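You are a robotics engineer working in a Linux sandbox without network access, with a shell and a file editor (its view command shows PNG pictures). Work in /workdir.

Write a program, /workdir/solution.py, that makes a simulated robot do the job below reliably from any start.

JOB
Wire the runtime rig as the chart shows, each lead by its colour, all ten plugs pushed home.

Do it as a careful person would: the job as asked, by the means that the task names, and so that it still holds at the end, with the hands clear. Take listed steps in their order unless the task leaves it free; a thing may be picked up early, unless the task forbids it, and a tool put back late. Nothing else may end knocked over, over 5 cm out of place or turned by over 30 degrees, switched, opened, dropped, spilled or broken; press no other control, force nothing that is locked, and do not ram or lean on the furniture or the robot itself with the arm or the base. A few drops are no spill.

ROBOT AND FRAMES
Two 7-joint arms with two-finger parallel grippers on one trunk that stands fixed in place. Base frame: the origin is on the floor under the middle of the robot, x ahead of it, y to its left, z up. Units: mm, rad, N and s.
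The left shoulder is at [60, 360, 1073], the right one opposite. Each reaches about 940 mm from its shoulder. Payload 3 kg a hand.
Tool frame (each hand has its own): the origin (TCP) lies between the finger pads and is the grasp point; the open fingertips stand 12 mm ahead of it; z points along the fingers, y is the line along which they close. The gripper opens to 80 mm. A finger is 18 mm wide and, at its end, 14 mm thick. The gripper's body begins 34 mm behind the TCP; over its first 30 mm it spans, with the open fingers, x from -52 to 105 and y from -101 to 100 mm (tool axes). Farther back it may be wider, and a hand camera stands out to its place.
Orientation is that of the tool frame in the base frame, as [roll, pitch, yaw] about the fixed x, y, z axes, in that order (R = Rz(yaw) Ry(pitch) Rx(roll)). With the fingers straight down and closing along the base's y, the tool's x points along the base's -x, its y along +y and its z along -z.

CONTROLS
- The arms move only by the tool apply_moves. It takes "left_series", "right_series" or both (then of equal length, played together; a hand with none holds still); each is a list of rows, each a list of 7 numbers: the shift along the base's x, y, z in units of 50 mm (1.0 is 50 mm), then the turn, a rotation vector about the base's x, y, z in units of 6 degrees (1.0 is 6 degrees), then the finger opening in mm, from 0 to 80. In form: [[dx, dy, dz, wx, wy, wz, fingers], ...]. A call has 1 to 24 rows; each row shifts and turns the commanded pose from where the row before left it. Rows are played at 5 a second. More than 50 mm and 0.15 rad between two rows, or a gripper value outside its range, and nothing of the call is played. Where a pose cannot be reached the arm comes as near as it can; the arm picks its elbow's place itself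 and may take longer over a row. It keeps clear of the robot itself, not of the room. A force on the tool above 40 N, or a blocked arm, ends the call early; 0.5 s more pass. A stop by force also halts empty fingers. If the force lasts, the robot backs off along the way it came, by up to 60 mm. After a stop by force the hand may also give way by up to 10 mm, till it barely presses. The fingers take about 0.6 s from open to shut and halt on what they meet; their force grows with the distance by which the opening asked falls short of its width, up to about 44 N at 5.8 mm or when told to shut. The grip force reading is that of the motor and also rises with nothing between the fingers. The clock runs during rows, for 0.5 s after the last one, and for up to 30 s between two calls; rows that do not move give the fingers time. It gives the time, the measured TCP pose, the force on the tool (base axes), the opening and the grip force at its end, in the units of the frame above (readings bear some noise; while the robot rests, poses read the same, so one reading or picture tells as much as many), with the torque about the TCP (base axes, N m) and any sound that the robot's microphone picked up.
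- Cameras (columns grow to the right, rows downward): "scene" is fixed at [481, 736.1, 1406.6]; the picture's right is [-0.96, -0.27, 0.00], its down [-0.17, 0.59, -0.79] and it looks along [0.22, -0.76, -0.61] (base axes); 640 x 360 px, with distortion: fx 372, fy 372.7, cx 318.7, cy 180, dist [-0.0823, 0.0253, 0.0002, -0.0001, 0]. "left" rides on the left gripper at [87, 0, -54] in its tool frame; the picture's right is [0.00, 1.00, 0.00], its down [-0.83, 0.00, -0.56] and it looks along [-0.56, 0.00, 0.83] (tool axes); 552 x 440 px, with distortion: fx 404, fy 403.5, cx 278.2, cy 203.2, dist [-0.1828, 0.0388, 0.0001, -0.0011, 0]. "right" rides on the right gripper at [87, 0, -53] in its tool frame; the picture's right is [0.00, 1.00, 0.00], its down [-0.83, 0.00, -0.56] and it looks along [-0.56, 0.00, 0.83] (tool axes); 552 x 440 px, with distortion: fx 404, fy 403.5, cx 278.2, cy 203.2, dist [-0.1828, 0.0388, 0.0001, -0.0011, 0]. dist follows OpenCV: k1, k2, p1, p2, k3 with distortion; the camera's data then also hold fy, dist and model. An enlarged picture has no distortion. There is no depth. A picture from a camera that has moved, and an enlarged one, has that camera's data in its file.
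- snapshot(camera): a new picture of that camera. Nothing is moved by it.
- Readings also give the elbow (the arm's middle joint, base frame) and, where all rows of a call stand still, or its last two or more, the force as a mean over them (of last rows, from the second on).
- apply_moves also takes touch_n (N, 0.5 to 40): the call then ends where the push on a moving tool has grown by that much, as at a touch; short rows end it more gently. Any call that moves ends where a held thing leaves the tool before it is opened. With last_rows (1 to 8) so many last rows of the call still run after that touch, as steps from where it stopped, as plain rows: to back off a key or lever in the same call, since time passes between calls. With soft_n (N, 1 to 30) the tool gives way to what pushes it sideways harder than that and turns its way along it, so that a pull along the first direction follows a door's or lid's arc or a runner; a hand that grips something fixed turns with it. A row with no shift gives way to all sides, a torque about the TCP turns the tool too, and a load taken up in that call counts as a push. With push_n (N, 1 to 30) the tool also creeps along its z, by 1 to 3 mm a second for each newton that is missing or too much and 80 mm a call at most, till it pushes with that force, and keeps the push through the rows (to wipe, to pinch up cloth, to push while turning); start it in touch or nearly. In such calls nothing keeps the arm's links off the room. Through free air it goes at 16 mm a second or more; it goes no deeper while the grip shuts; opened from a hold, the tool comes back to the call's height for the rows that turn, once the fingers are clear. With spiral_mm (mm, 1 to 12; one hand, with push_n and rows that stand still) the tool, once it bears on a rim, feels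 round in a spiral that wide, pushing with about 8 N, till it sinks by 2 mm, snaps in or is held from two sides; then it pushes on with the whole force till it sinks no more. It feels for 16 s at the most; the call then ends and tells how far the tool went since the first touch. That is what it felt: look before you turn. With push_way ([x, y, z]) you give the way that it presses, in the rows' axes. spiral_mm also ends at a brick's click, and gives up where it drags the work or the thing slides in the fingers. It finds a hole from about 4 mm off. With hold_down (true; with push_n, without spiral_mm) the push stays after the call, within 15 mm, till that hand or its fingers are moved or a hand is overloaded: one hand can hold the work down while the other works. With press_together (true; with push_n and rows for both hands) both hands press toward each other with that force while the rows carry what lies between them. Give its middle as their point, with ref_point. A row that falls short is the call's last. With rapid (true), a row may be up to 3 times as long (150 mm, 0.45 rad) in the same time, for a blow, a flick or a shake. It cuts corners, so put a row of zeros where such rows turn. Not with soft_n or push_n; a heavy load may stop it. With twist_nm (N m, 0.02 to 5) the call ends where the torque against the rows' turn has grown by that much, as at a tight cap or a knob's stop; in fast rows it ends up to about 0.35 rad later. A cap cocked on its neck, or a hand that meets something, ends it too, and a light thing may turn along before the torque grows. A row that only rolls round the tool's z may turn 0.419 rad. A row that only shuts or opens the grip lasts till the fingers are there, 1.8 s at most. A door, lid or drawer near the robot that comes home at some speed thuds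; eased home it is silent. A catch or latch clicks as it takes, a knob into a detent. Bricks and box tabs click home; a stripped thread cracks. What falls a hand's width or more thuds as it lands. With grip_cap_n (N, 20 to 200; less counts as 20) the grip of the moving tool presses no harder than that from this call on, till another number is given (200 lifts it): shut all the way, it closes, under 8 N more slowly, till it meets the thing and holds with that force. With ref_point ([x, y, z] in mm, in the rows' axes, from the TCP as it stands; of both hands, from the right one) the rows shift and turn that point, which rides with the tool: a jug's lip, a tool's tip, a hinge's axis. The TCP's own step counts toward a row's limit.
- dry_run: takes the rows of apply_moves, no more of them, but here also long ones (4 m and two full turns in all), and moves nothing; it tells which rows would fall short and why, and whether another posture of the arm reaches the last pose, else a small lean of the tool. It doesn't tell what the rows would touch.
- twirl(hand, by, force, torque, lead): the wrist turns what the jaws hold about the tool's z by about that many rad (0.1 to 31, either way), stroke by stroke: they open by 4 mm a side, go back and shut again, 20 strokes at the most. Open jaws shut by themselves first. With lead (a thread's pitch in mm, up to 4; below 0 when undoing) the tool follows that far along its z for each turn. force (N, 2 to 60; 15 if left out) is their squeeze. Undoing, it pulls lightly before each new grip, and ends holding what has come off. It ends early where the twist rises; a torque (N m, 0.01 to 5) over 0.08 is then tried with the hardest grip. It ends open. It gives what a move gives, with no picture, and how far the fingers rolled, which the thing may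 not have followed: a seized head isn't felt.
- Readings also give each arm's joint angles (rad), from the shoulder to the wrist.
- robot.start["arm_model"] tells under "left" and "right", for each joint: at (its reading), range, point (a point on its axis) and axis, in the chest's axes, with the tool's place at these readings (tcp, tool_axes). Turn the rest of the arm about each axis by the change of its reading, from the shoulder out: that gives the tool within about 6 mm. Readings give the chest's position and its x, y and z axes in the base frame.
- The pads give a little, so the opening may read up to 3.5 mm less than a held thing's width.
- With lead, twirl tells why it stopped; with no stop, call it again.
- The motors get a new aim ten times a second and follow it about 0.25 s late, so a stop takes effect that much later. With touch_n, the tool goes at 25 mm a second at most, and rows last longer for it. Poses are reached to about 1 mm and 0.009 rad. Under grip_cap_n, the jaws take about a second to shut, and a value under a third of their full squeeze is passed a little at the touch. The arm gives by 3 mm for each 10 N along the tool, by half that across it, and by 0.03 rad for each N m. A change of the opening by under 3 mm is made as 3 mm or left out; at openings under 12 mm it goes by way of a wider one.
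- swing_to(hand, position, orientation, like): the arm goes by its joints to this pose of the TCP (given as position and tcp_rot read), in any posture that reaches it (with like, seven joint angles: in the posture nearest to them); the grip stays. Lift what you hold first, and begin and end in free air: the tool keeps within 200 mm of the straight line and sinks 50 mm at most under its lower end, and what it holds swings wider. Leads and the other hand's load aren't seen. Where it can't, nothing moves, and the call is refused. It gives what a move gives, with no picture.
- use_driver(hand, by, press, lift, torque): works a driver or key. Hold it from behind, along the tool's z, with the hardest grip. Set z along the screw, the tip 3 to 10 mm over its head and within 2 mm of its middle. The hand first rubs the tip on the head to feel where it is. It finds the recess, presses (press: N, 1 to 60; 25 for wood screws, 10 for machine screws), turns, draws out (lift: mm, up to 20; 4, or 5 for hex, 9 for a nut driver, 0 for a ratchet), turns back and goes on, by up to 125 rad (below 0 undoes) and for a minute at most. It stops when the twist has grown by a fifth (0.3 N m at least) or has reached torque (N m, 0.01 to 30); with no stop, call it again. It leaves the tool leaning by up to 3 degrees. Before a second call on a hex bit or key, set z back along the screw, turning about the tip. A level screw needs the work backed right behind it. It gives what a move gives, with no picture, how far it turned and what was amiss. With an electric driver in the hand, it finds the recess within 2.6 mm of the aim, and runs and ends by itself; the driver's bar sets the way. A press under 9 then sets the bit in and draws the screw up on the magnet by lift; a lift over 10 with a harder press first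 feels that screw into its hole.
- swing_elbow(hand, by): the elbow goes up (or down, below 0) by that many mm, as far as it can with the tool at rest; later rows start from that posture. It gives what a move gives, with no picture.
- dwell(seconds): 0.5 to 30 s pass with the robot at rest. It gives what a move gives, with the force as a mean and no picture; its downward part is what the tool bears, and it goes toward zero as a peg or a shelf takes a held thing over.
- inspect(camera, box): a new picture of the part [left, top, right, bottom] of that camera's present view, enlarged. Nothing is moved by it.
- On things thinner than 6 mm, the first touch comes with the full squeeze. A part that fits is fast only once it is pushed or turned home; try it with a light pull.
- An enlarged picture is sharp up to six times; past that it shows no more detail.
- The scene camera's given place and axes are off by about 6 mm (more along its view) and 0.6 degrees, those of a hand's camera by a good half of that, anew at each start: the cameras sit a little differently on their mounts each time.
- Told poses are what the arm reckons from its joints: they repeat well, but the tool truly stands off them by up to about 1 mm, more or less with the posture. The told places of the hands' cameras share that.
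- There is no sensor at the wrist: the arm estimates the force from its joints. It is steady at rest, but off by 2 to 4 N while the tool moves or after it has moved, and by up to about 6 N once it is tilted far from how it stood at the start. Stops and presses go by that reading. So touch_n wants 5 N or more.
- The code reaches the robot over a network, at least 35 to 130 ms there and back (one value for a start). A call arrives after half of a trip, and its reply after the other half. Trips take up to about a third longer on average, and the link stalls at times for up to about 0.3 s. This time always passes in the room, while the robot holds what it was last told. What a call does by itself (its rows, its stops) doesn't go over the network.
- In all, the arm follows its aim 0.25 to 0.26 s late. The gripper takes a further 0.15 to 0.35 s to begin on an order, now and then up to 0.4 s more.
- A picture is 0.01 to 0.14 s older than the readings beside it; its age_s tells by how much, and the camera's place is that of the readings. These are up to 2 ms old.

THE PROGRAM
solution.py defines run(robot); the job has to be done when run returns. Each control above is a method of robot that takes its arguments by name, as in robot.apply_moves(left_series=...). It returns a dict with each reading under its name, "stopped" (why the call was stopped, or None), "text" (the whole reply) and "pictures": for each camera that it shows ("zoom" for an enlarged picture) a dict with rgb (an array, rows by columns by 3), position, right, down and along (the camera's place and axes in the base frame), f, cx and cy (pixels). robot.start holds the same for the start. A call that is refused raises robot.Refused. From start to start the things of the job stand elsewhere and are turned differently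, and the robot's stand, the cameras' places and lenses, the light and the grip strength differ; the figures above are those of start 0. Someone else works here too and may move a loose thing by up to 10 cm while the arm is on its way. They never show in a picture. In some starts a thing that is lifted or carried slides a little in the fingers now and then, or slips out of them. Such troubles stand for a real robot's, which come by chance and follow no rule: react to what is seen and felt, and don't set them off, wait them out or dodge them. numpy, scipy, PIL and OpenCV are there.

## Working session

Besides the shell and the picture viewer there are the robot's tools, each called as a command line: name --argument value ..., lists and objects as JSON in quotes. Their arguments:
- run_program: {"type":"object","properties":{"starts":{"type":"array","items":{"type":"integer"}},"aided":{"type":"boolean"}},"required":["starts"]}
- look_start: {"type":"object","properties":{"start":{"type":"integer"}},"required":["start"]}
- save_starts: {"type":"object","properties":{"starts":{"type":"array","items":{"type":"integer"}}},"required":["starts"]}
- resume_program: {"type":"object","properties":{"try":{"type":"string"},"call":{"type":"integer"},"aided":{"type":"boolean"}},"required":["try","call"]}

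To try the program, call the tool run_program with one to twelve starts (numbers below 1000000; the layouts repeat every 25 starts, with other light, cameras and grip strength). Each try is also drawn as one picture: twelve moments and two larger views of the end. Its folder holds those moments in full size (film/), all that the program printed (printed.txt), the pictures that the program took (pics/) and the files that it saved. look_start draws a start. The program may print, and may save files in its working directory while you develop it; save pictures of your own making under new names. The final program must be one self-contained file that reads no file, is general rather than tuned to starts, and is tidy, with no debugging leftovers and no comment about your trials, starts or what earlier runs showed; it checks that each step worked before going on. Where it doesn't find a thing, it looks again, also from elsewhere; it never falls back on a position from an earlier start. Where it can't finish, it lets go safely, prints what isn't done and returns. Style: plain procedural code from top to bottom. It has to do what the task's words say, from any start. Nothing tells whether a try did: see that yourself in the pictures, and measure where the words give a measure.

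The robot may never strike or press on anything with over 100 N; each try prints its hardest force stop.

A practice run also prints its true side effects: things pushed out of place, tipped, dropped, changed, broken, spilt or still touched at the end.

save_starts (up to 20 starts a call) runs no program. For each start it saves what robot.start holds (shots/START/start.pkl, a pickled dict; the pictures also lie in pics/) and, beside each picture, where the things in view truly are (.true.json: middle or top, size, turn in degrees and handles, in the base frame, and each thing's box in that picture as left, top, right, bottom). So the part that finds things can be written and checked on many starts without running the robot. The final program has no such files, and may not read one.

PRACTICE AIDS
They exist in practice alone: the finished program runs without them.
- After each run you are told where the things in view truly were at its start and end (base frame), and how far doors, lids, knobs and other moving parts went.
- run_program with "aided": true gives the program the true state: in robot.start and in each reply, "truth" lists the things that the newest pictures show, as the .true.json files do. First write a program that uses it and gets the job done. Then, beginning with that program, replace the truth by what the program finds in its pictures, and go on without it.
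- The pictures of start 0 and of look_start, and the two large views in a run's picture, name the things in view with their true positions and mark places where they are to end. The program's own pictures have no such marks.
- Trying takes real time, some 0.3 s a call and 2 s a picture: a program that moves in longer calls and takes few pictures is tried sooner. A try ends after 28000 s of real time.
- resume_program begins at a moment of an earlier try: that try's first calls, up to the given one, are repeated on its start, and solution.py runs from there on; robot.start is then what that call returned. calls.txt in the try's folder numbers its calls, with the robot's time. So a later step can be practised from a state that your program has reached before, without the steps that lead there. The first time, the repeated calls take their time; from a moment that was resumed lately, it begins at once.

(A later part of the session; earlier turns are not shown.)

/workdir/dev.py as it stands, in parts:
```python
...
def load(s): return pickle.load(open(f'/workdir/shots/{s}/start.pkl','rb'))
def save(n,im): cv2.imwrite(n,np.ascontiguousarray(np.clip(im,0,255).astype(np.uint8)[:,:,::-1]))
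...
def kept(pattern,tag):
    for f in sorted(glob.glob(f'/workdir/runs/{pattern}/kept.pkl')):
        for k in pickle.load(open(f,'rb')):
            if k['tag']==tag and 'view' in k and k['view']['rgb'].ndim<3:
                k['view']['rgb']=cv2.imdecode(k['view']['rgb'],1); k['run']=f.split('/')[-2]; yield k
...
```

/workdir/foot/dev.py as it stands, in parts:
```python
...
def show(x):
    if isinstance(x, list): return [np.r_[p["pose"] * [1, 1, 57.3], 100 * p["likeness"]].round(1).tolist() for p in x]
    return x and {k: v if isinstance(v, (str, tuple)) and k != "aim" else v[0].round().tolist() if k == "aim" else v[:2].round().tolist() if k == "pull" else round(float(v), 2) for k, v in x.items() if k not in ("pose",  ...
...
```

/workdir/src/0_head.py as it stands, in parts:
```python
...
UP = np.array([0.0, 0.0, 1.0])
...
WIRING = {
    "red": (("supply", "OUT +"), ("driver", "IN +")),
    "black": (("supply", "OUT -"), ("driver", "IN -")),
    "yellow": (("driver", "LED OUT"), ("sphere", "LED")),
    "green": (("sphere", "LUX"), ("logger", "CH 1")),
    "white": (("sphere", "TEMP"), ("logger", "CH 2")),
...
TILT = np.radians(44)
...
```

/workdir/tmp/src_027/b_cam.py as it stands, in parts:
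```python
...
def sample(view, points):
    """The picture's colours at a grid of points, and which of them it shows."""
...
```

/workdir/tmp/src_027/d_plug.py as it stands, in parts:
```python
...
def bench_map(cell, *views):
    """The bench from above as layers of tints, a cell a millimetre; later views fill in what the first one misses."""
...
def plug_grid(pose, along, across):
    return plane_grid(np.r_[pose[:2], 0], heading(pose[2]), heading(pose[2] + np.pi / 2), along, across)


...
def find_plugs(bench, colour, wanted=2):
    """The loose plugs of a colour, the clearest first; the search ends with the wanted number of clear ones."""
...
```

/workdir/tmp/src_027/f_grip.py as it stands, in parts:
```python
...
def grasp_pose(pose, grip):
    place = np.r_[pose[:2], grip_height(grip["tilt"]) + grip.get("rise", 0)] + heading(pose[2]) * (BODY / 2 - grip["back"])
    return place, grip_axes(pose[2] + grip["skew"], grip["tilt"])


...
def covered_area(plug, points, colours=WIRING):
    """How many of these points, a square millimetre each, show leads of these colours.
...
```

```bash
cd /workdir; cat src/h_main*; cat ev.py
```

```text
# ---------------------------------------------------------------- the job

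def nearest_socket(cell, plug):
    return min(open_sockets(cell, plug["colour"]), key=lambda socket: abs(socket_place(cell, socket)[1] - plug["pose"][1]))


def pairings(cell, colour, plugs):
    """Which plug goes to which socket, with a cost for how much that disturbs the lead's other end if done first."""
    sockets = open_sockets(cell, colour)
    if len(plugs) == 1:
        return [(0.0, plugs[0], nearest_socket(cell, plugs[0]))]
    ahead = sum(heading(plug["pose"][2]) for plug in plugs) + 0.5 * heading(rig_yaw(cell))
    across = np.array([-ahead[1], ahead[0]]) / np.linalg.norm(ahead)
    left, right = sorted(plugs, key=lambda plug: -plug["pose"][:2] @ across)
    spreads = ((socket_place(cell, sockets[0])[:2] - right["pose"][:2]) @ across,
               (left["pose"][:2] - socket_place(cell, sockets[1])[:2]) @ across)
    costs = [max(spread - 80, 3 * (80 - spread)) for spread in spreads]
    first, second = [(left, sockets[0]), (right, sockets[1])][::1 if costs[0] < costs[1] else -1]
    return [(0.0, *first), (min(1 + abs(costs[0] - costs[1]) / 30, 12), *second)]


def note_miss(cell, grip):
    log("MISS")  #D
    cell["misses"].append(dict(grip, place=grasp_pose(grip["pose"], grip)[0][:2]))


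def plan_move(cell, plug, socket):
    """The cheapest grip that brings a plug to a better place, or None."""
    shift = plan_shift(cell, plug, free_spots(cell, plug, socket))
    drag = plan_drag(cell, plug) if shift is None or shift["cost"] > 5 else None
    return min(filter(None, (shift, drag)), key=lambda grip: grip["cost"], default=None)


def drag_plug(cell, plug, grip):
    """Tug or rake a plug along the bench."""
    hand = grip["hand"]
    log("DRAG", plug["colour"], show([plug]), show(grip))  #D
    if close_on(cell, dict(plug, pose=grip["pose"]), grip) and holds(cell, grip):
        pos, rot = cell["aim"][hand]
        glide(cell, hand, pos + grip["pull"] + UP * (0.5 + 0.2 * grip["opening"]), rot, 0, stride=5, touch_n=8)
        log("dragged", tool_pose(cell, hand)[0] - pos, bool(cell["now"]["stopped"]))  #D
        keep("dragged", view=look(cell, hand))  #D
    let_go(cell, hand)
    note_miss(cell, grip)


def shift_plug(cell, plug, grip):
    """Carry a plug to a free spot."""
    log("SHIFT", plug["colour"], show([plug]), show(grip))  #D
    hand, plug = grip["hand"], look_closely(cell, plug, grip)
    closer = plug and plan_shift(cell, plug, grip["spots"], [hand])
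    log("replan", show(closer))  #D
    if not closer or not take(cell, plug, closer, closer["aim"][0][2] + HOVER):
        note_miss(cell, closer or grip)
        return
    pos, rot = closer["aim"]
    if not travel(cell, hand, pos + UP * HOVER, rot, held_points(closer)):
        note_miss(cell, closer)
    lay_down(cell, closer)


def plug_in(cell, plug, socket, grip):
    """Take a plug and push it home."""
    hand, colour, plug = grip["hand"], plug["colour"], look_closely(cell, plug, grip)
    closer = plug and plan_grip(cell, plug, socket, [hand])
    log("replan", show(closer))  #D
    if not closer or not take(cell, plug, closer, CARRY_Z):
        note_miss(cell, closer or grip)
        return
    raised = cell["aim"][hand]
    outcome = insert(cell, colour, socket, closer)
    if outcome == "snagged":
        travel(cell, hand, *raised, held_points(closer))
    if outcome in (None, "snagged"):
        lay_down(cell, closer, 20 if outcome else 0)
        note_miss(cell, closer)
        return
    let_go(cell, hand)
    log("left", cell["now"][hand + "_force"])  #D
    cell["plugged"][socket] = colour
    if outcome == "stuck":
        cell["stuck"].add(socket)
        review(cell, socket[0])
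    log("PLUGGED", colour, socket, cell["now"]["time"])  #D


def move_plug(cell, plug, grip):
    if "pull" in grip:
        drag_plug(cell, plug, grip)
    else:
        shift_plug(cell, plug, grip)


def clear_lanes(cell, colour):
    """Move other leads' plugs away from where this lead will hang over them."""
    sockets = open_sockets(cell, colour)
    y = np.mean([socket_place(cell, socket)[1] for socket in sockets])
    for _ in range(3):
        views = panorama(cell, y, 40)
        if not views:
            return
        bench = bench_map(cell, *views)
        keep("lanes", view=views[0], more=views[1:], colour=colour, cell=cell)  #D
        others = [other for other in WIRING if other != colour and open_sockets(cell, other) and bench[other].sum() > 200]
        plugs = [plug for other in others for plug in find_plugs(bench, other)[:2]
                 if plug["likeness"] > CLEAR_LIKENESS and in_lane(cell, plug["pose"], sockets)]
        plug = min(plugs, key=lambda found: misses_at(cell, found["pose"], 16), default=None)
        grip = plug and plan_move(cell, plug, nearest_socket(cell, plug))
        if grip is None:
            return
        move_plug(cell, plug, grip)


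def work_on(cell, colour):
    """Do the next thing that a lead needs: plug one end in, or first lay it out for that. Tells whether there was any."""
    checkpoint(cell)  #D
    plugs = seek(cell, colour)
    least, choice = np.inf, None
    for cost, plug, socket in pairings(cell, colour, plugs) if plugs else ():
        grip = plan_grip(cell, plug, socket) if cost < least else None
        log("plan", colour, socket, round(cost, 1), show([plug]), show(grip))  #D
        if grip and cost + grip["cost"] < least:
            least, choice = cost + grip["cost"], (plug, socket, grip)
        grip = plan_move(cell, plug, socket) if cost + SHIFT_COST < least else None
        if grip and cost + SHIFT_COST + grip["cost"] < least:
            least, choice = cost + SHIFT_COST + grip["cost"], (plug, None, grip)
    if choice is None:
        return False
    plug, socket, grip = choice
    cell["last_seen"][colour] = np.mean([other["pose"][1] for other in plugs if other is not plug] or [plug["pose"][1]])
    if socket is None:
        move_plug(cell, plug, grip)
    else:
        plug_in(cell, plug, socket, grip)
    return True


def run(robot):
    cell = new_cell(robot)
    cell = restore(cell)  #D
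    if not cell["boxes"] and not survey(cell):
        print("Nothing is wired: the instruments were not found.")
        return
    steady_boxes(cell)
    for _ in range(4):
        for colour in ("red", "black", "yellow", "white", "green"):
            if open_sockets(cell, colour):
                checkpoint(cell)  #D
                clear_lanes(cell, colour)
            for _ in range(10):
                if not open_sockets(cell, colour) or not work_on(cell, colour):
                    break
        checkpoint(cell)  #D
        unsure = [name for name in reversed(BOXES) if not review(cell, name)]
        if not unsure and len(cell["plugged"]) == 2 * len(WIRING):
            break
    for hand in HANDS:
        park(cell, hand)
    for colour in WIRING:
        for name, label in open_sockets(cell, colour):
            print(f"Not done: the {colour} lead is not plugged into {label} on the {name}.")
    for name in unsure:
        print(f"Not sure: a plug on the {name} did not look fully home.")


# ev.py GLOB...: one line of events per run
import glob,re,sys
for pat in sys.argv[1:]:
  for f in sorted(glob.glob(f'/workdir/runs/{pat}/log.txt'),key=lambda f:int(f.split('start')[1].split('/')[0])):
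    out=[];cur='';skip=False
    for l in open(f):
        n=l[1:l.index(']')] if l.startswith('[') else ''
        m=re.search(r'\] (SHIFT|DRAG|PULL) (\w+)',l)
        if m:
            if cur: out.append(cur)
            cur=('S' if m[1]=='SHIFT' else 'P' if m[1]=='PULL' else 'R' if "'rise'" in l else 'T')+m[2][0]; skip=m[1]!='SHIFT'
        elif re.search(r'\] (seek|lanes)',l) and cur: out.append(cur); cur=''
        elif 'SWEEP' in l: cur+='~'
        elif 'DRAW' in l: cur+='<'
        elif 'close []' in l or 'replan None' in l: cur+='?'*('?' not in cur)
        elif 'SNAGGED' in l or re.search(r'foreign ([1-9]\d\.|\d+\.\d+ .*\(19\))',l): cur+='#'*('#' not in cur)
        elif 'spiral' in l or 'RIM' in l: cur+='@'
        elif 'PRESS' in l: cur+='p'
        elif 'NO ENTRY' in l or 'LOST' in l: cur+='!'
        elif '!!' in l or 'travel' in l or 'BOX S' in l: cur+='*'*('*' not in cur)
        elif 'MISS' in l and 'MISSING' not in l:
            out.append(cur+('' if skip else 'X')+f'({n})'); cur=''; skip=False
        elif 'PLUGGED' in l: out.append(cur+l.split('PLUGGED ')[1][0]); cur=''
    print(f.split('/')[-2].replace('_start',':'),' '.join(out),cur)
```

```bash
cd /workdir; ls runs | tail -30; python3 ev.py '027*'; cat km2.py; cat t12.py | head -40; grep -n "SWEEP\|not near\|MISS\|plan green\|replan" runs/027_start214/log.txt | tail -40 | cut -c1-260
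```

```text
021_start46
022_start33
023_start0
023_start3
024_start200
024_start201
024_start202
024_start203
024_start204
024_start205
024_start206
024_start207
024_start208
024_start209
024_start210
024_start211
025_start200
026_start201
027_start212
027_start213
027_start214
027_start215
027_start216
027_start217
027_start218
027_start219
027_start220
027_start221
027_start222
027_start223
027:212 r r b b y y w w g g 
027:213 Sb Sb r r b b y y Sg w w g Tg(429) g 
027:214 Sb r r b b y y Sg w w ~X(403) ~X(425) ~X(445) Rg(470) ~X(492) ~<g g 
027:215 Sb r r b b y y w Tw(310) w Tg(362) <g Tg(414) g 
027:216 r r b b Sw y Ty(269) <@@@@y X(354) X(376) X(388) Tw(409) X(431) X(449) X(469) Sw @@@@w @@@@w X(635) <X(659) Tg(678) @@@@g X(761) Tg(776) @@@@g 
027:217 Sb r r Sy b b Sw y y w w #X(424) g g 
027:218 r r b <b y y Sg w w g Rg~(386) g 
027:219 Sb r r b b y y w w <g g 
027:220 Sb Sb Sb r r @@pb Tb(276) b y y w w g g 
027:221 r r b b y y w w ~X(373) g Rg(442) g 
027:222 Sb r r b b y y w w g Tg(403) Tg(418) g 
027:223 r r b b y y w w g <g 
# km2.py COLS SCALE RUN:call[:tag] ... -> montage (nearest kept view) in tmp/a.png
import sys; from dev import *
cols,scale=int(sys.argv[1]),float(sys.argv[2]); ims=[]; KK={}; run=None
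for a in sys.argv[3:]:
    if 'start' in a: run=a; KK[run]=pickle.load(open(f'/workdir/runs/{run}/kept.pkl','rb')); continue
    c,_,tag=a.partition(':')
    k=min((k for k in KK[run] if not tag or k['tag']==tag),key=lambda k:abs(k['call']-int(c)))
    im=cv2.resize(cv2.imdecode(k['view']['rgb'],1),(int(552*scale),int(440*scale)),interpolation=cv2.INTER_AREA)
    cv2.putText(im,f"{run.split('start')[1]}: {k['call']} {k['tag']}",(4,14),0,.5,(255,255,0),1); ims.append(im)
while len(ims)%cols: ims.append(ims[0]*0)
save('/workdir/tmp/a.png',np.vstack([np.hstack(ims[i:i+cols]) for i in range(0,len(ims),cols)]))
import sys; from dev import *
import dev; dev.log=lambda *a: None
ims=[]; KK={}
for a in sys.argv[1:]:
    run,call=a.split(':'); run=run if '_' in run else '020_start'+run
    if run not in KK: KK[run]=pickle.load(open(f'runs/{run}/kept.pkl','rb'))
    k=min((k for k in KK[run] if k['tag']=='seek'),key=lambda k:abs(k['call']-int(call)))
    dec=lambda v: dict(v,rgb=cv2.imdecode(v['rgb'],1))
    cell=k['cell']; cell['misses']=[]; v=dec(k['view']); b=bench_map(cell,v,*map(dec,k.get('more',[]))); t=time.time(); im=v['rgb'].copy()
    n=len(open_sockets(cell,k['colour'])); plugs=find_plugs(b,k['colour'],n)[:n]
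    P=lambda p: tuple(project(v,np.r_[p[:2],746]).astype(int))
    for c,p,s in (pairings(cell,k['colour'],plugs) if plugs else ()):
        g=plan_grip(cell,p,s); sh=plan_shift(cell,p,free_spots(cell,p,s)); d=plan_drag(cell,p)
        f=lambda g: g and ' '.join(f"{x[0]}{np.round(g[x],1)}" for x in('cost','tilt','back','skew','rise') if x in g)
        print(a,s[1],round(c,1),'| grip',f(g),'| shift',f(sh),'| drag',f(d),'|',round(time.time()-t),'s')
        for q in p['course']: cv2.circle(im,P(q),1,(255,0,255),-1)
        if d: q=grasp_pose(d['pose'],d)[0]; cv2.arrowedLine(im,P(q),P(q+d['pull']),(0,255,255),2)
        if sh: cv2.arrowedLine(im,P(grasp_pose(sh['pose'],sh)[0]),P(sh['aim'][0]),(255,128,0),1)
    cv2.putText(im,a,(4,16),0,.6,(255,255,0),2)
    ims.append(cv2.resize(im,None,fx=.8,fy=.8,interpolation=cv2.INTER_AREA))
while len(ims)%4: ims.append(ims[0]*0)
save('/workdir/tmp/a.png',np.vstack([np.hstack(ims[i:i+4]) for i in range(0,len(ims),4)]))
89:[145] replan {'tilt': 0.77, 'back': 23.0, 'skew': 0.0, 'opening': 24.5, 'cost': 0.08, 'roll': 0.0, 'hand': 'left'}
114:[180] replan {'tilt': 0.77, 'back': 23.0, 'skew': -0.17, 'opening': 27.86, 'cost': 1.65, 'roll': 0.0, 'hand': 'left'}
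140:[221] replan {'tilt': 0.77, 'back': 23.0, 'skew': 0.0, 'opening': 24.5, 'cost': 0.07, 'roll': 0.0, 'hand': 'right'}
160:[252] replan {'tilt': 0.77, 'back': 23.0, 'skew': 0.0, 'opening': 24.5, 'cost': 0.27, 'roll': 0.0, 'hand': 'left'}
181:[285] replan {'tilt': 0.77, 'back': 15.0, 'skew': 0.0, 'opening': 23.5, 'cost': 6.81, 'hand': 'right', 'aim': [721.0, -220.0, 756.0]}
190:[312] replan {'tilt': 0.77, 'back': 23.0, 'skew': -0.17, 'opening': 26.84, 'cost': 1.41, 'roll': 0.0, 'hand': 'right'}
213:[349] replan {'tilt': 0.77, 'back': 23.0, 'skew': 0.0, 'opening': 23.5, 'cost': 0.01, 'roll': 0.0, 'hand': 'right'}
235:[390] plan green ('sphere', 'LUX') 0.0 [[682.9, -282.3, -62.5, 84.0]] {'tilt': 0.56, 'back': 26.0, 'skew': 0.0, 'opening': 17.5, 'cost': 4.68, 'roll': 0.0, 'hand': 'right'}
236:[390] plan green ('logger', 'CH 1') 12 [[676.1, -302.0, -37.7, 87.9]] None
238:[393] replan {'tilt': 0.77, 'back': 26.0, 'skew': 0.0, 'opening': 17.5, 'cost': 45.0, 'roll': 0.0, 'hand': 'right'}
239:[395] SWEEP [((23.274044172125816), -40), ((23.90890551337823), -36), ((24.296374342407567), -44)]
240:[401] not near [-0. -0.1 12.8] [-0.1, 1.1, 1.8] None
241:[403] MISS
244:[412] plan green ('sphere', 'LUX') 0.0 [[683.1, -282.2, -62.7, 80.1]] {'tilt': 0.56, 'back': 26.0, 'skew': 0.0, 'opening': 17.5, 'cost': 9.4, 'roll': 0.0, 'hand': 'right'}
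245:[412] plan green ('logger', 'CH 1') 12 [[676.1, -301.8, -37.6, 87.6]] None
247:[415] replan {'tilt': 0.66, 'back': 26.0, 'skew': 0.0, 'opening': 17.5, 'cost': 49.71, 'roll': 0.0, 'hand': 'right'}
248:[417] SWEEP [((21.381856520735134), -40), ((21.80891900692157), -36), ((22.430976117679045), -44)]
249:[423] not near [-0.6 -0.1 12.9] [0.0, 0.5, 0.2] None
250:[425] MISS
253:[434] plan green ('sphere', 'LUX') 0.0 [[682.6, -281.9, -62.7, 75.4]] {'tilt': 0.56, 'back': 26.0, 'skew': 0.0, 'opening': 17.5, 'cost': 13.76, 'roll': 0.0, 'hand': 'right'}
254:[434] plan green ('logger', 'CH 1') 12 [[675.8, -301.8, -37.5, 88.0]] {'tilt': 0.56, 'back': 26.0, 'skew': 0.0, 'opening': 17.5, 'cost': 51.79, 'roll': 0.0, 'hand': 'right'}
256:[437] replan {'tilt': 0.56, 'back': 26.0, 'skew': 0.0, 'opening': 17.5, 'cost': 55.04, 'roll': 0.0, 'hand': 'right'}
257:[437] SWEEP [((20.460027198757654), -40), ((20.948242259476885), -36), ((21.584495720084988), -44)]
258:[443] not near [-0.7 0.4 13.1] [0.2, 1.3, 0.5] None
259:[445] MISS
262:[454] plan green ('sphere', 'LUX') 0.0 [[682.9, -282.2, -62.7, 71.7]] {'tilt': 0.56, 'back': 26.0, 'skew': 0.0, 'opening': 17.5, 'cost': 22.85, 'roll': 0.0, 'hand': 'right'}
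263:[454] plan green ('logger', 'CH 1') 12 [[675.9, -302.0, -37.8, 87.3]] {'tilt': 0.77, 'back': 26.0, 'skew': 0.0, 'opening': 17.5, 'cost': 54.8, 'roll': 0.0, 'hand': 'right'}
268:[470] MISS
271:[479] plan green ('sphere', 'LUX') 0.0 [[627.8, -285.8, -101.5, 80.8]] {'tilt': 0.77, 'back': 23.0, 'skew': 0.17, 'opening': 26.84, 'cost': 7.48, 'roll': 0.0, 'hand': 'right'}
272:[479] plan green ('logger', 'CH 1') 12 [[613.2, -305.3, -77.4, 87.0]] None
274:[482] replan {'tilt': 0.77, 'back': 26.0, 'skew': 0.35, 'opening': 24.76, 'cost': 52.03, 'roll': 0.0, 'hand': 'right'}
275:[484] SWEEP [((15.880051591239006), -44), ((29.981274383682386), 0), ((32.07630944191569), -40)]
276:[490] not near [-0.4 -0.3 13.1] [0.7, 1.1, 1.3] None
277:[492] MISS
280:[501] plan green ('sphere', 'LUX') 0.0 [[628.3, -285.9, -101.7, 75.8]] {'tilt': 0.66, 'back': 26.0, 'skew': 0.35, 'opening': 30.76, 'cost': 13.21, 'roll': 0.0, 'hand': 'right'}
281:[501] plan green ('logger', 'CH 1') 12 [[613.6, -305.2, -77.5, 86.1]] {'tilt': 0.66, 'back': 20.0, 'skew': -0.17, 'opening': 20.84, 'cost': 8.71, 'roll': 0.0, 'hand': 'right'}
283:[504] replan {'tilt': 0.66, 'back': 23.0, 'skew': 0.17, 'opening': 20.84, 'cost': 54.56, 'roll': 0.0, 'hand': 'right'}
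284:[506] SWEEP [((18.324651626920485), -44), ((21.54181420560213), -40), ((31.324502770948335), -36)]
305:[547] plan green ('logger', 'CH 1') 0.0 [[627.0, -308.0, -90.0, 89.4]] {'tilt': 0.66, 'back': 23.0, 'skew': 0.0, 'opening': 23.5, 'cost': 1.24, 'roll': 0.0, 'hand': 'right'}
307:[550] replan {'tilt': 0.66, 'back': 23.0, 'skew': 0.0, 'opening': 23.5, 'cost': 2.8, 'roll': 0.0, 'hand': 'right'}
```

```bash
cd /workdir; cat dev.py; cat > t50.py <<'EOF'
# t50.py RUN:CALL ... : layers round the plug for a "close" view
import sys; from dev import *
import dev; dev.log=lambda *a: None
rows=[]
for a in sys.argv[1:]:
    run,call=a.split(':')
    K=pickle.load(open(f'runs/{run}/kept.pkl','rb'))
    k=min((k for k in K if k['tag']=='close'),key=lambda k:abs(k['call']-int(call)))
    v=dict(k['view'],rgb=cv2.imdecode(k['view']['rgb'],1)); cell=k['cell']
    b=bench_map(cell,v); plugs=find_plugs(b,k['colour'])
    tcp=v['tool'][0]; p=min(plugs,key=lambda p:np.linalg.norm(p['pose'][:2]-tcp[:2]))
    along,across=np.arange(-60,45,.25),np.arange(-40,40,.25)
    g=plug_grid(p['pose'],along,across)
    im=sample(v,g+UP*746)[0].astype(np.uint8)
    ar=covered_area(p,g,set(cell['plugged'].values()))
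    ov=im.copy(); ov[...,0]=np.clip(ov[...,0]+255*ar,0,255); ov[...,2]=np.clip(ov[...,2]+255*ar,0,255); ov[...,1]=np.clip(ov[...,1]-255*ar,0,255)
    grip=dict(tilt=TILT,back=26,skew=0,opening=17.5)
    print(a,show(plugs),{c:round(covered_area(p,plug_grid(np.r_[grasp_pose(p['pose'],grip)[0][:2],p['pose'][2]],np.arange(-34,10.),np.arange(-16.75,16.75)),[c]).sum(),1) for c in WIRING})
    rows.append(np.hstack([cv2.resize(v['rgb'],(401,320)),im[::-1],ov[::-1]]))
save('/workdir/tmp/a.png',np.vstack(rows))
EOF
python3 t50.py 027_start214:393 027_start214:482 027_start221:360
```

```text
import glob,json,pickle,time,os
for _f in sorted(glob.glob('/workdir/src/*.py')): exec(compile(open(_f).read(),_f,'exec'))
def load(s): return pickle.load(open(f'/workdir/shots/{s}/start.pkl','rb'))
def save(n,im): cv2.imwrite(n,np.ascontiguousarray(np.clip(im,0,255).astype(np.uint8)[:,:,::-1]))
def truth_start(s):
    T={}
    for c in ['scene','left','right']:
        for t in json.load(open(f'/workdir/shots/{s}/pics/000_{c}.true.json'))['things']: T[(t['name'],tuple(t['centre']))]=t
    return list(T.values())
BN={'bench supply':'supply','driver box':'driver','light sphere':'sphere','runtime logger':'logger'}
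def true_face(t):
    y=np.radians(t['yaw']+90); return np.r_[(np.array(t['centre'])-heading(y)*t['size'][1]/2)[:2],y]
np.set_printoptions(precision=2,suppress=True,linewidth=200)
def surveys():
    for f in sorted(glob.glob('/workdir/runs/*/survey.pkl'),key=lambda f:(f.split('/')[-2][:3],int(f.split('start')[1].split('/')[0]))):
        yield f.split('/')[-2],pickle.load(open(f,'rb'))
def picture(path):
    p=json.load(open(path+'.json')); p={k:(np.array(v) if isinstance(v,list) else v) for k,v in p.items()}
    p['rgb']=cv2.imread(path+'.png')[:,:,::-1].copy(); return p
def hand_view(path,opening=40,fix=np.zeros(6)):
    v=corrected(picture(path),fix)
    cam=np.array([[0,1,0],[-.83,0,-.56],[-.56,0,.83]]).T
    u,_,w=np.linalg.svd(np.stack([v['right'],v['down'],v['along']],1)@np.linalg.inv(cam)); rot=u@w
    return dict(v,tool=(v['position']-rot@np.array([87,0,-54]),rot),opening=opening)
SC=[]
def kept(pattern,tag):
    for f in sorted(glob.glob(f'/workdir/runs/{pattern}/kept.pkl')):
        for k in pickle.load(open(f,'rb')):
            if k['tag']==tag and 'view' in k and k['view']['rgb'].ndim<3:
                k['view']['rgb']=cv2.imdecode(k['view']['rgb'],1); k['run']=f.split('/')[-2]; yield k
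def log(*a): pass
def keep(*a,**k): passTraceback (most recent call last):
  File "/workdir/t50.py", line 18, in <module>
    print(a,show(plugs),{c:round(covered_area(p,plug_grid(np.r_[grasp_pose(p['pose'],grip)[0][:2],p['pose'][2]],np.arange(-34,10.),np.arange(-16.75,16.75)),[c]).sum(),1) for c in WIRING})
            ^^^^
NameError: name 'show' is not defined. Did you mean: 'shows'?
```

```bash
cd /workdir; sed -i 's/show(plugs),/[q["pose"] for q in plugs],/' t50.py; python3 t50.py 027_start214:393 027_start214:482 027_start221:360
```

```text
027_start214:393 [array([ 675.12, -302.11,   -0.66]), array([ 682.1 , -282.01,   -1.08])] {'red': np.float64(0.0), 'black': np.float64(15.1), 'yellow': np.float64(0.0), 'green': np.float64(0.0), 'white': np.float64(74.0)}
027_start214:482 [array([ 612.86, -306.19,   -1.36]), array([ 627.61, -286.41,   -1.77])] {'red': np.float64(0.0), 'black': np.float64(4.3), 'yellow': np.float64(0.0), 'green': np.float64(0.1), 'white': np.float64(24.9)}
027_start221:360 [array([ 587.84, -208.77,    0.59])] {'red': np.float64(0.0), 'black': np.float64(0.0), 'yellow': np.float64(0.0), 'green': np.float64(0.1), 'white': np.float64(61.6)}
```

View /workdir/tmp/a.png

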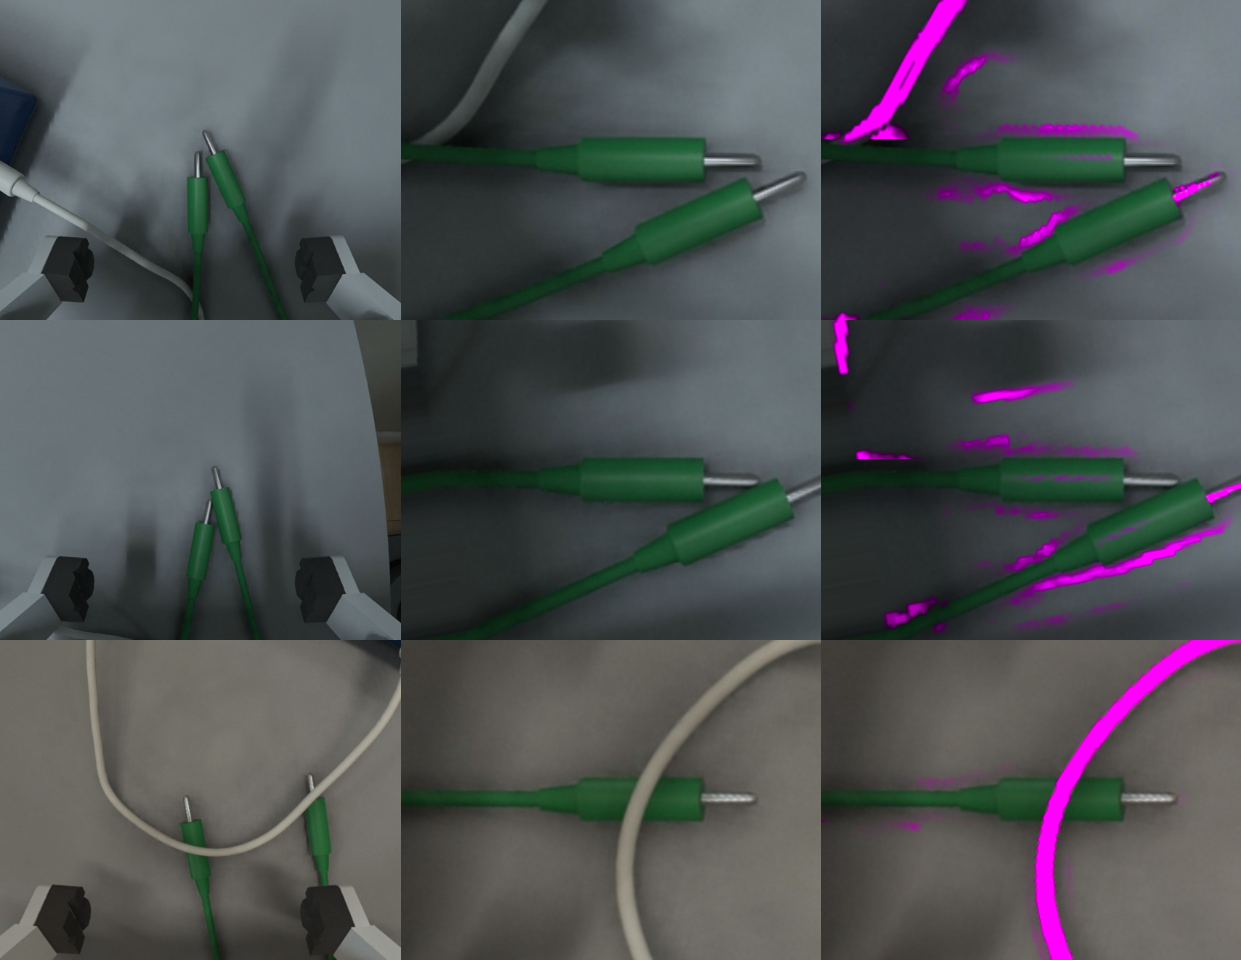

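```bash
cd /workdir; cat > t51.py <<'EOF'
# overhang before/after a width filter, on all kept close views
import sys; from dev import *
import dev; dev.log=lambda *a: None
res=[]
for pat in sys.argv[2:]:
  for k in kept(pat,'close'):
    cell=k['cell']; v=k['view']
    if not ({'white','black'} & set(cell['plugged'].values())): continue
    b=bench_map(cell,v); plugs=find_plugs(b,k['colour'])
    if not plugs: continue
    tcp=v['tool'][0]; p=min(plugs,key=lambda p:np.linalg.norm(p['pose'][:2]-tcp[:2]))
    grip=dict(tilt=TILT,back=23,skew=0,opening=23.5)
    g=plug_grid(np.r_[grasp_pose(p['pose'],grip)[0][:2],p['pose'][2]],np.arange(-34,10.),np.arange(-19.75,19.75))
    cols=set(cell['plugged'].values())
    a0=covered_area(p,g,cols).sum()
    b2=dict(b)
    for c in ('white','black'):
        b2['crisp '+c]=cv2.morphologyEx(b['crisp '+c],cv2.MORPH_OPEN,cv2.getStructuringElement(cv2.MORPH_CROSS,(3,3)))
    p2=dict(p,bench=b2); a1=covered_area(p2,g,cols).sum()
    along,across=np.arange(-60,35,.5),np.arange(-35,35,.5)
    G=plug_grid(p['pose'],along,across)
    im=sample(v,G+UP*746)[0]
    def ov(pp):
        ar=covered_area(pp,G,cols); o=im.copy(); o+=255*ar[...,None]*np.array([1,-1,1]); return np.clip(o,0,255).astype(np.uint8)
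    res.append((k['run'],k['call'],a0,a1,np.hstack([im.astype(np.uint8),ov(p),ov(p2)])))
pickle.dump(res,open(sys.argv[1],'wb'))
EOF
(python3 t51.py tmp/r1.pkl '024*' & python3 t51.py tmp/r2.pkl '027*' ; wait); python3 - <<'EOF'
import pickle,numpy as np,cv2
R=pickle.load(open('/workdir/tmp/r1.pkl','rb'))+pickle.load(open('/workdir/tmp/r2.pkl','rb'))
print(len(R)); S=sorted([r for r in R if r[2]>14],key=lambda r:r[2])
for r in S: print(r[0],r[1],round(r[2]),round(r[3]))
ims=[]
for r in S[:36]:
    im=r[4][:,:,::-1].copy(); cv2.putText(im,f"{r[0][-3:]}:{r[1]} {r[2]:.0f}>{r[3]:.0f}",(2,12),0,.45,(0,255,255),1); ims.append(im)
while len(ims)%3: ims.append(ims[0]*0)
cv2.imwrite('/workdir/tmp/a.png',np.vstack([np.hstack(ims[i:i+3]) for i in range(0,len(ims),3)]))
EOF
```

```text
213
024_start210 189 14 14
027_start216 371 15 14
027_start216 426 15 10
027_start220 393 16 9
027_start216 642 16 12
024_start210 413 16 7
024_start210 240 17 11
027_start216 349 17 5
024_start211 495 19 5
024_start206 192 19 19
027_start215 421 20 6
027_start223 387 21 9
027_start221 281 21 4
027_start221 392 22 14
027_start216 685 23 13
024_start210 572 23 7
024_start209 430 23 9
027_start215 234 25 8
027_start222 178 25 25
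024_start205 411 25 13
024_start210 527 25 15
024_start210 512 25 14
027_start216 462 26 1
027_start219 417 29 9
027_start216 383 29 25
024_start204 430 29 11
024_start210 542 30 19
024_start206 357 31 16
024_start201 543 31 14
024_start208 477 34 22
027_start214 482 37 19
024_start211 353 39 11
024_start200 440 43 15
024_start208 459 45 29
027_start214 504 51 30
024_start201 358 53 51
027_start214 285 53 44
024_start211 244 64 64
024_start201 557 66 37
024_start209 166 68 68
024_start201 578 73 39
024_start206 583 77 69
024_start202 420 78 56
027_start221 453 80 74
027_start214 437 82 60
027_start214 415 83 62
024_start201 338 83 83
027_start214 393 93 64
027_start220 467 101 74
027_start221 365 103 100
024_start201 615 120 106
027_start213 385 124 101
024_start201 598 127 115
027_start212 313 131 126
024_start206 562 131 125
024_start203 495 165 149
024_start208 434 226 221
```

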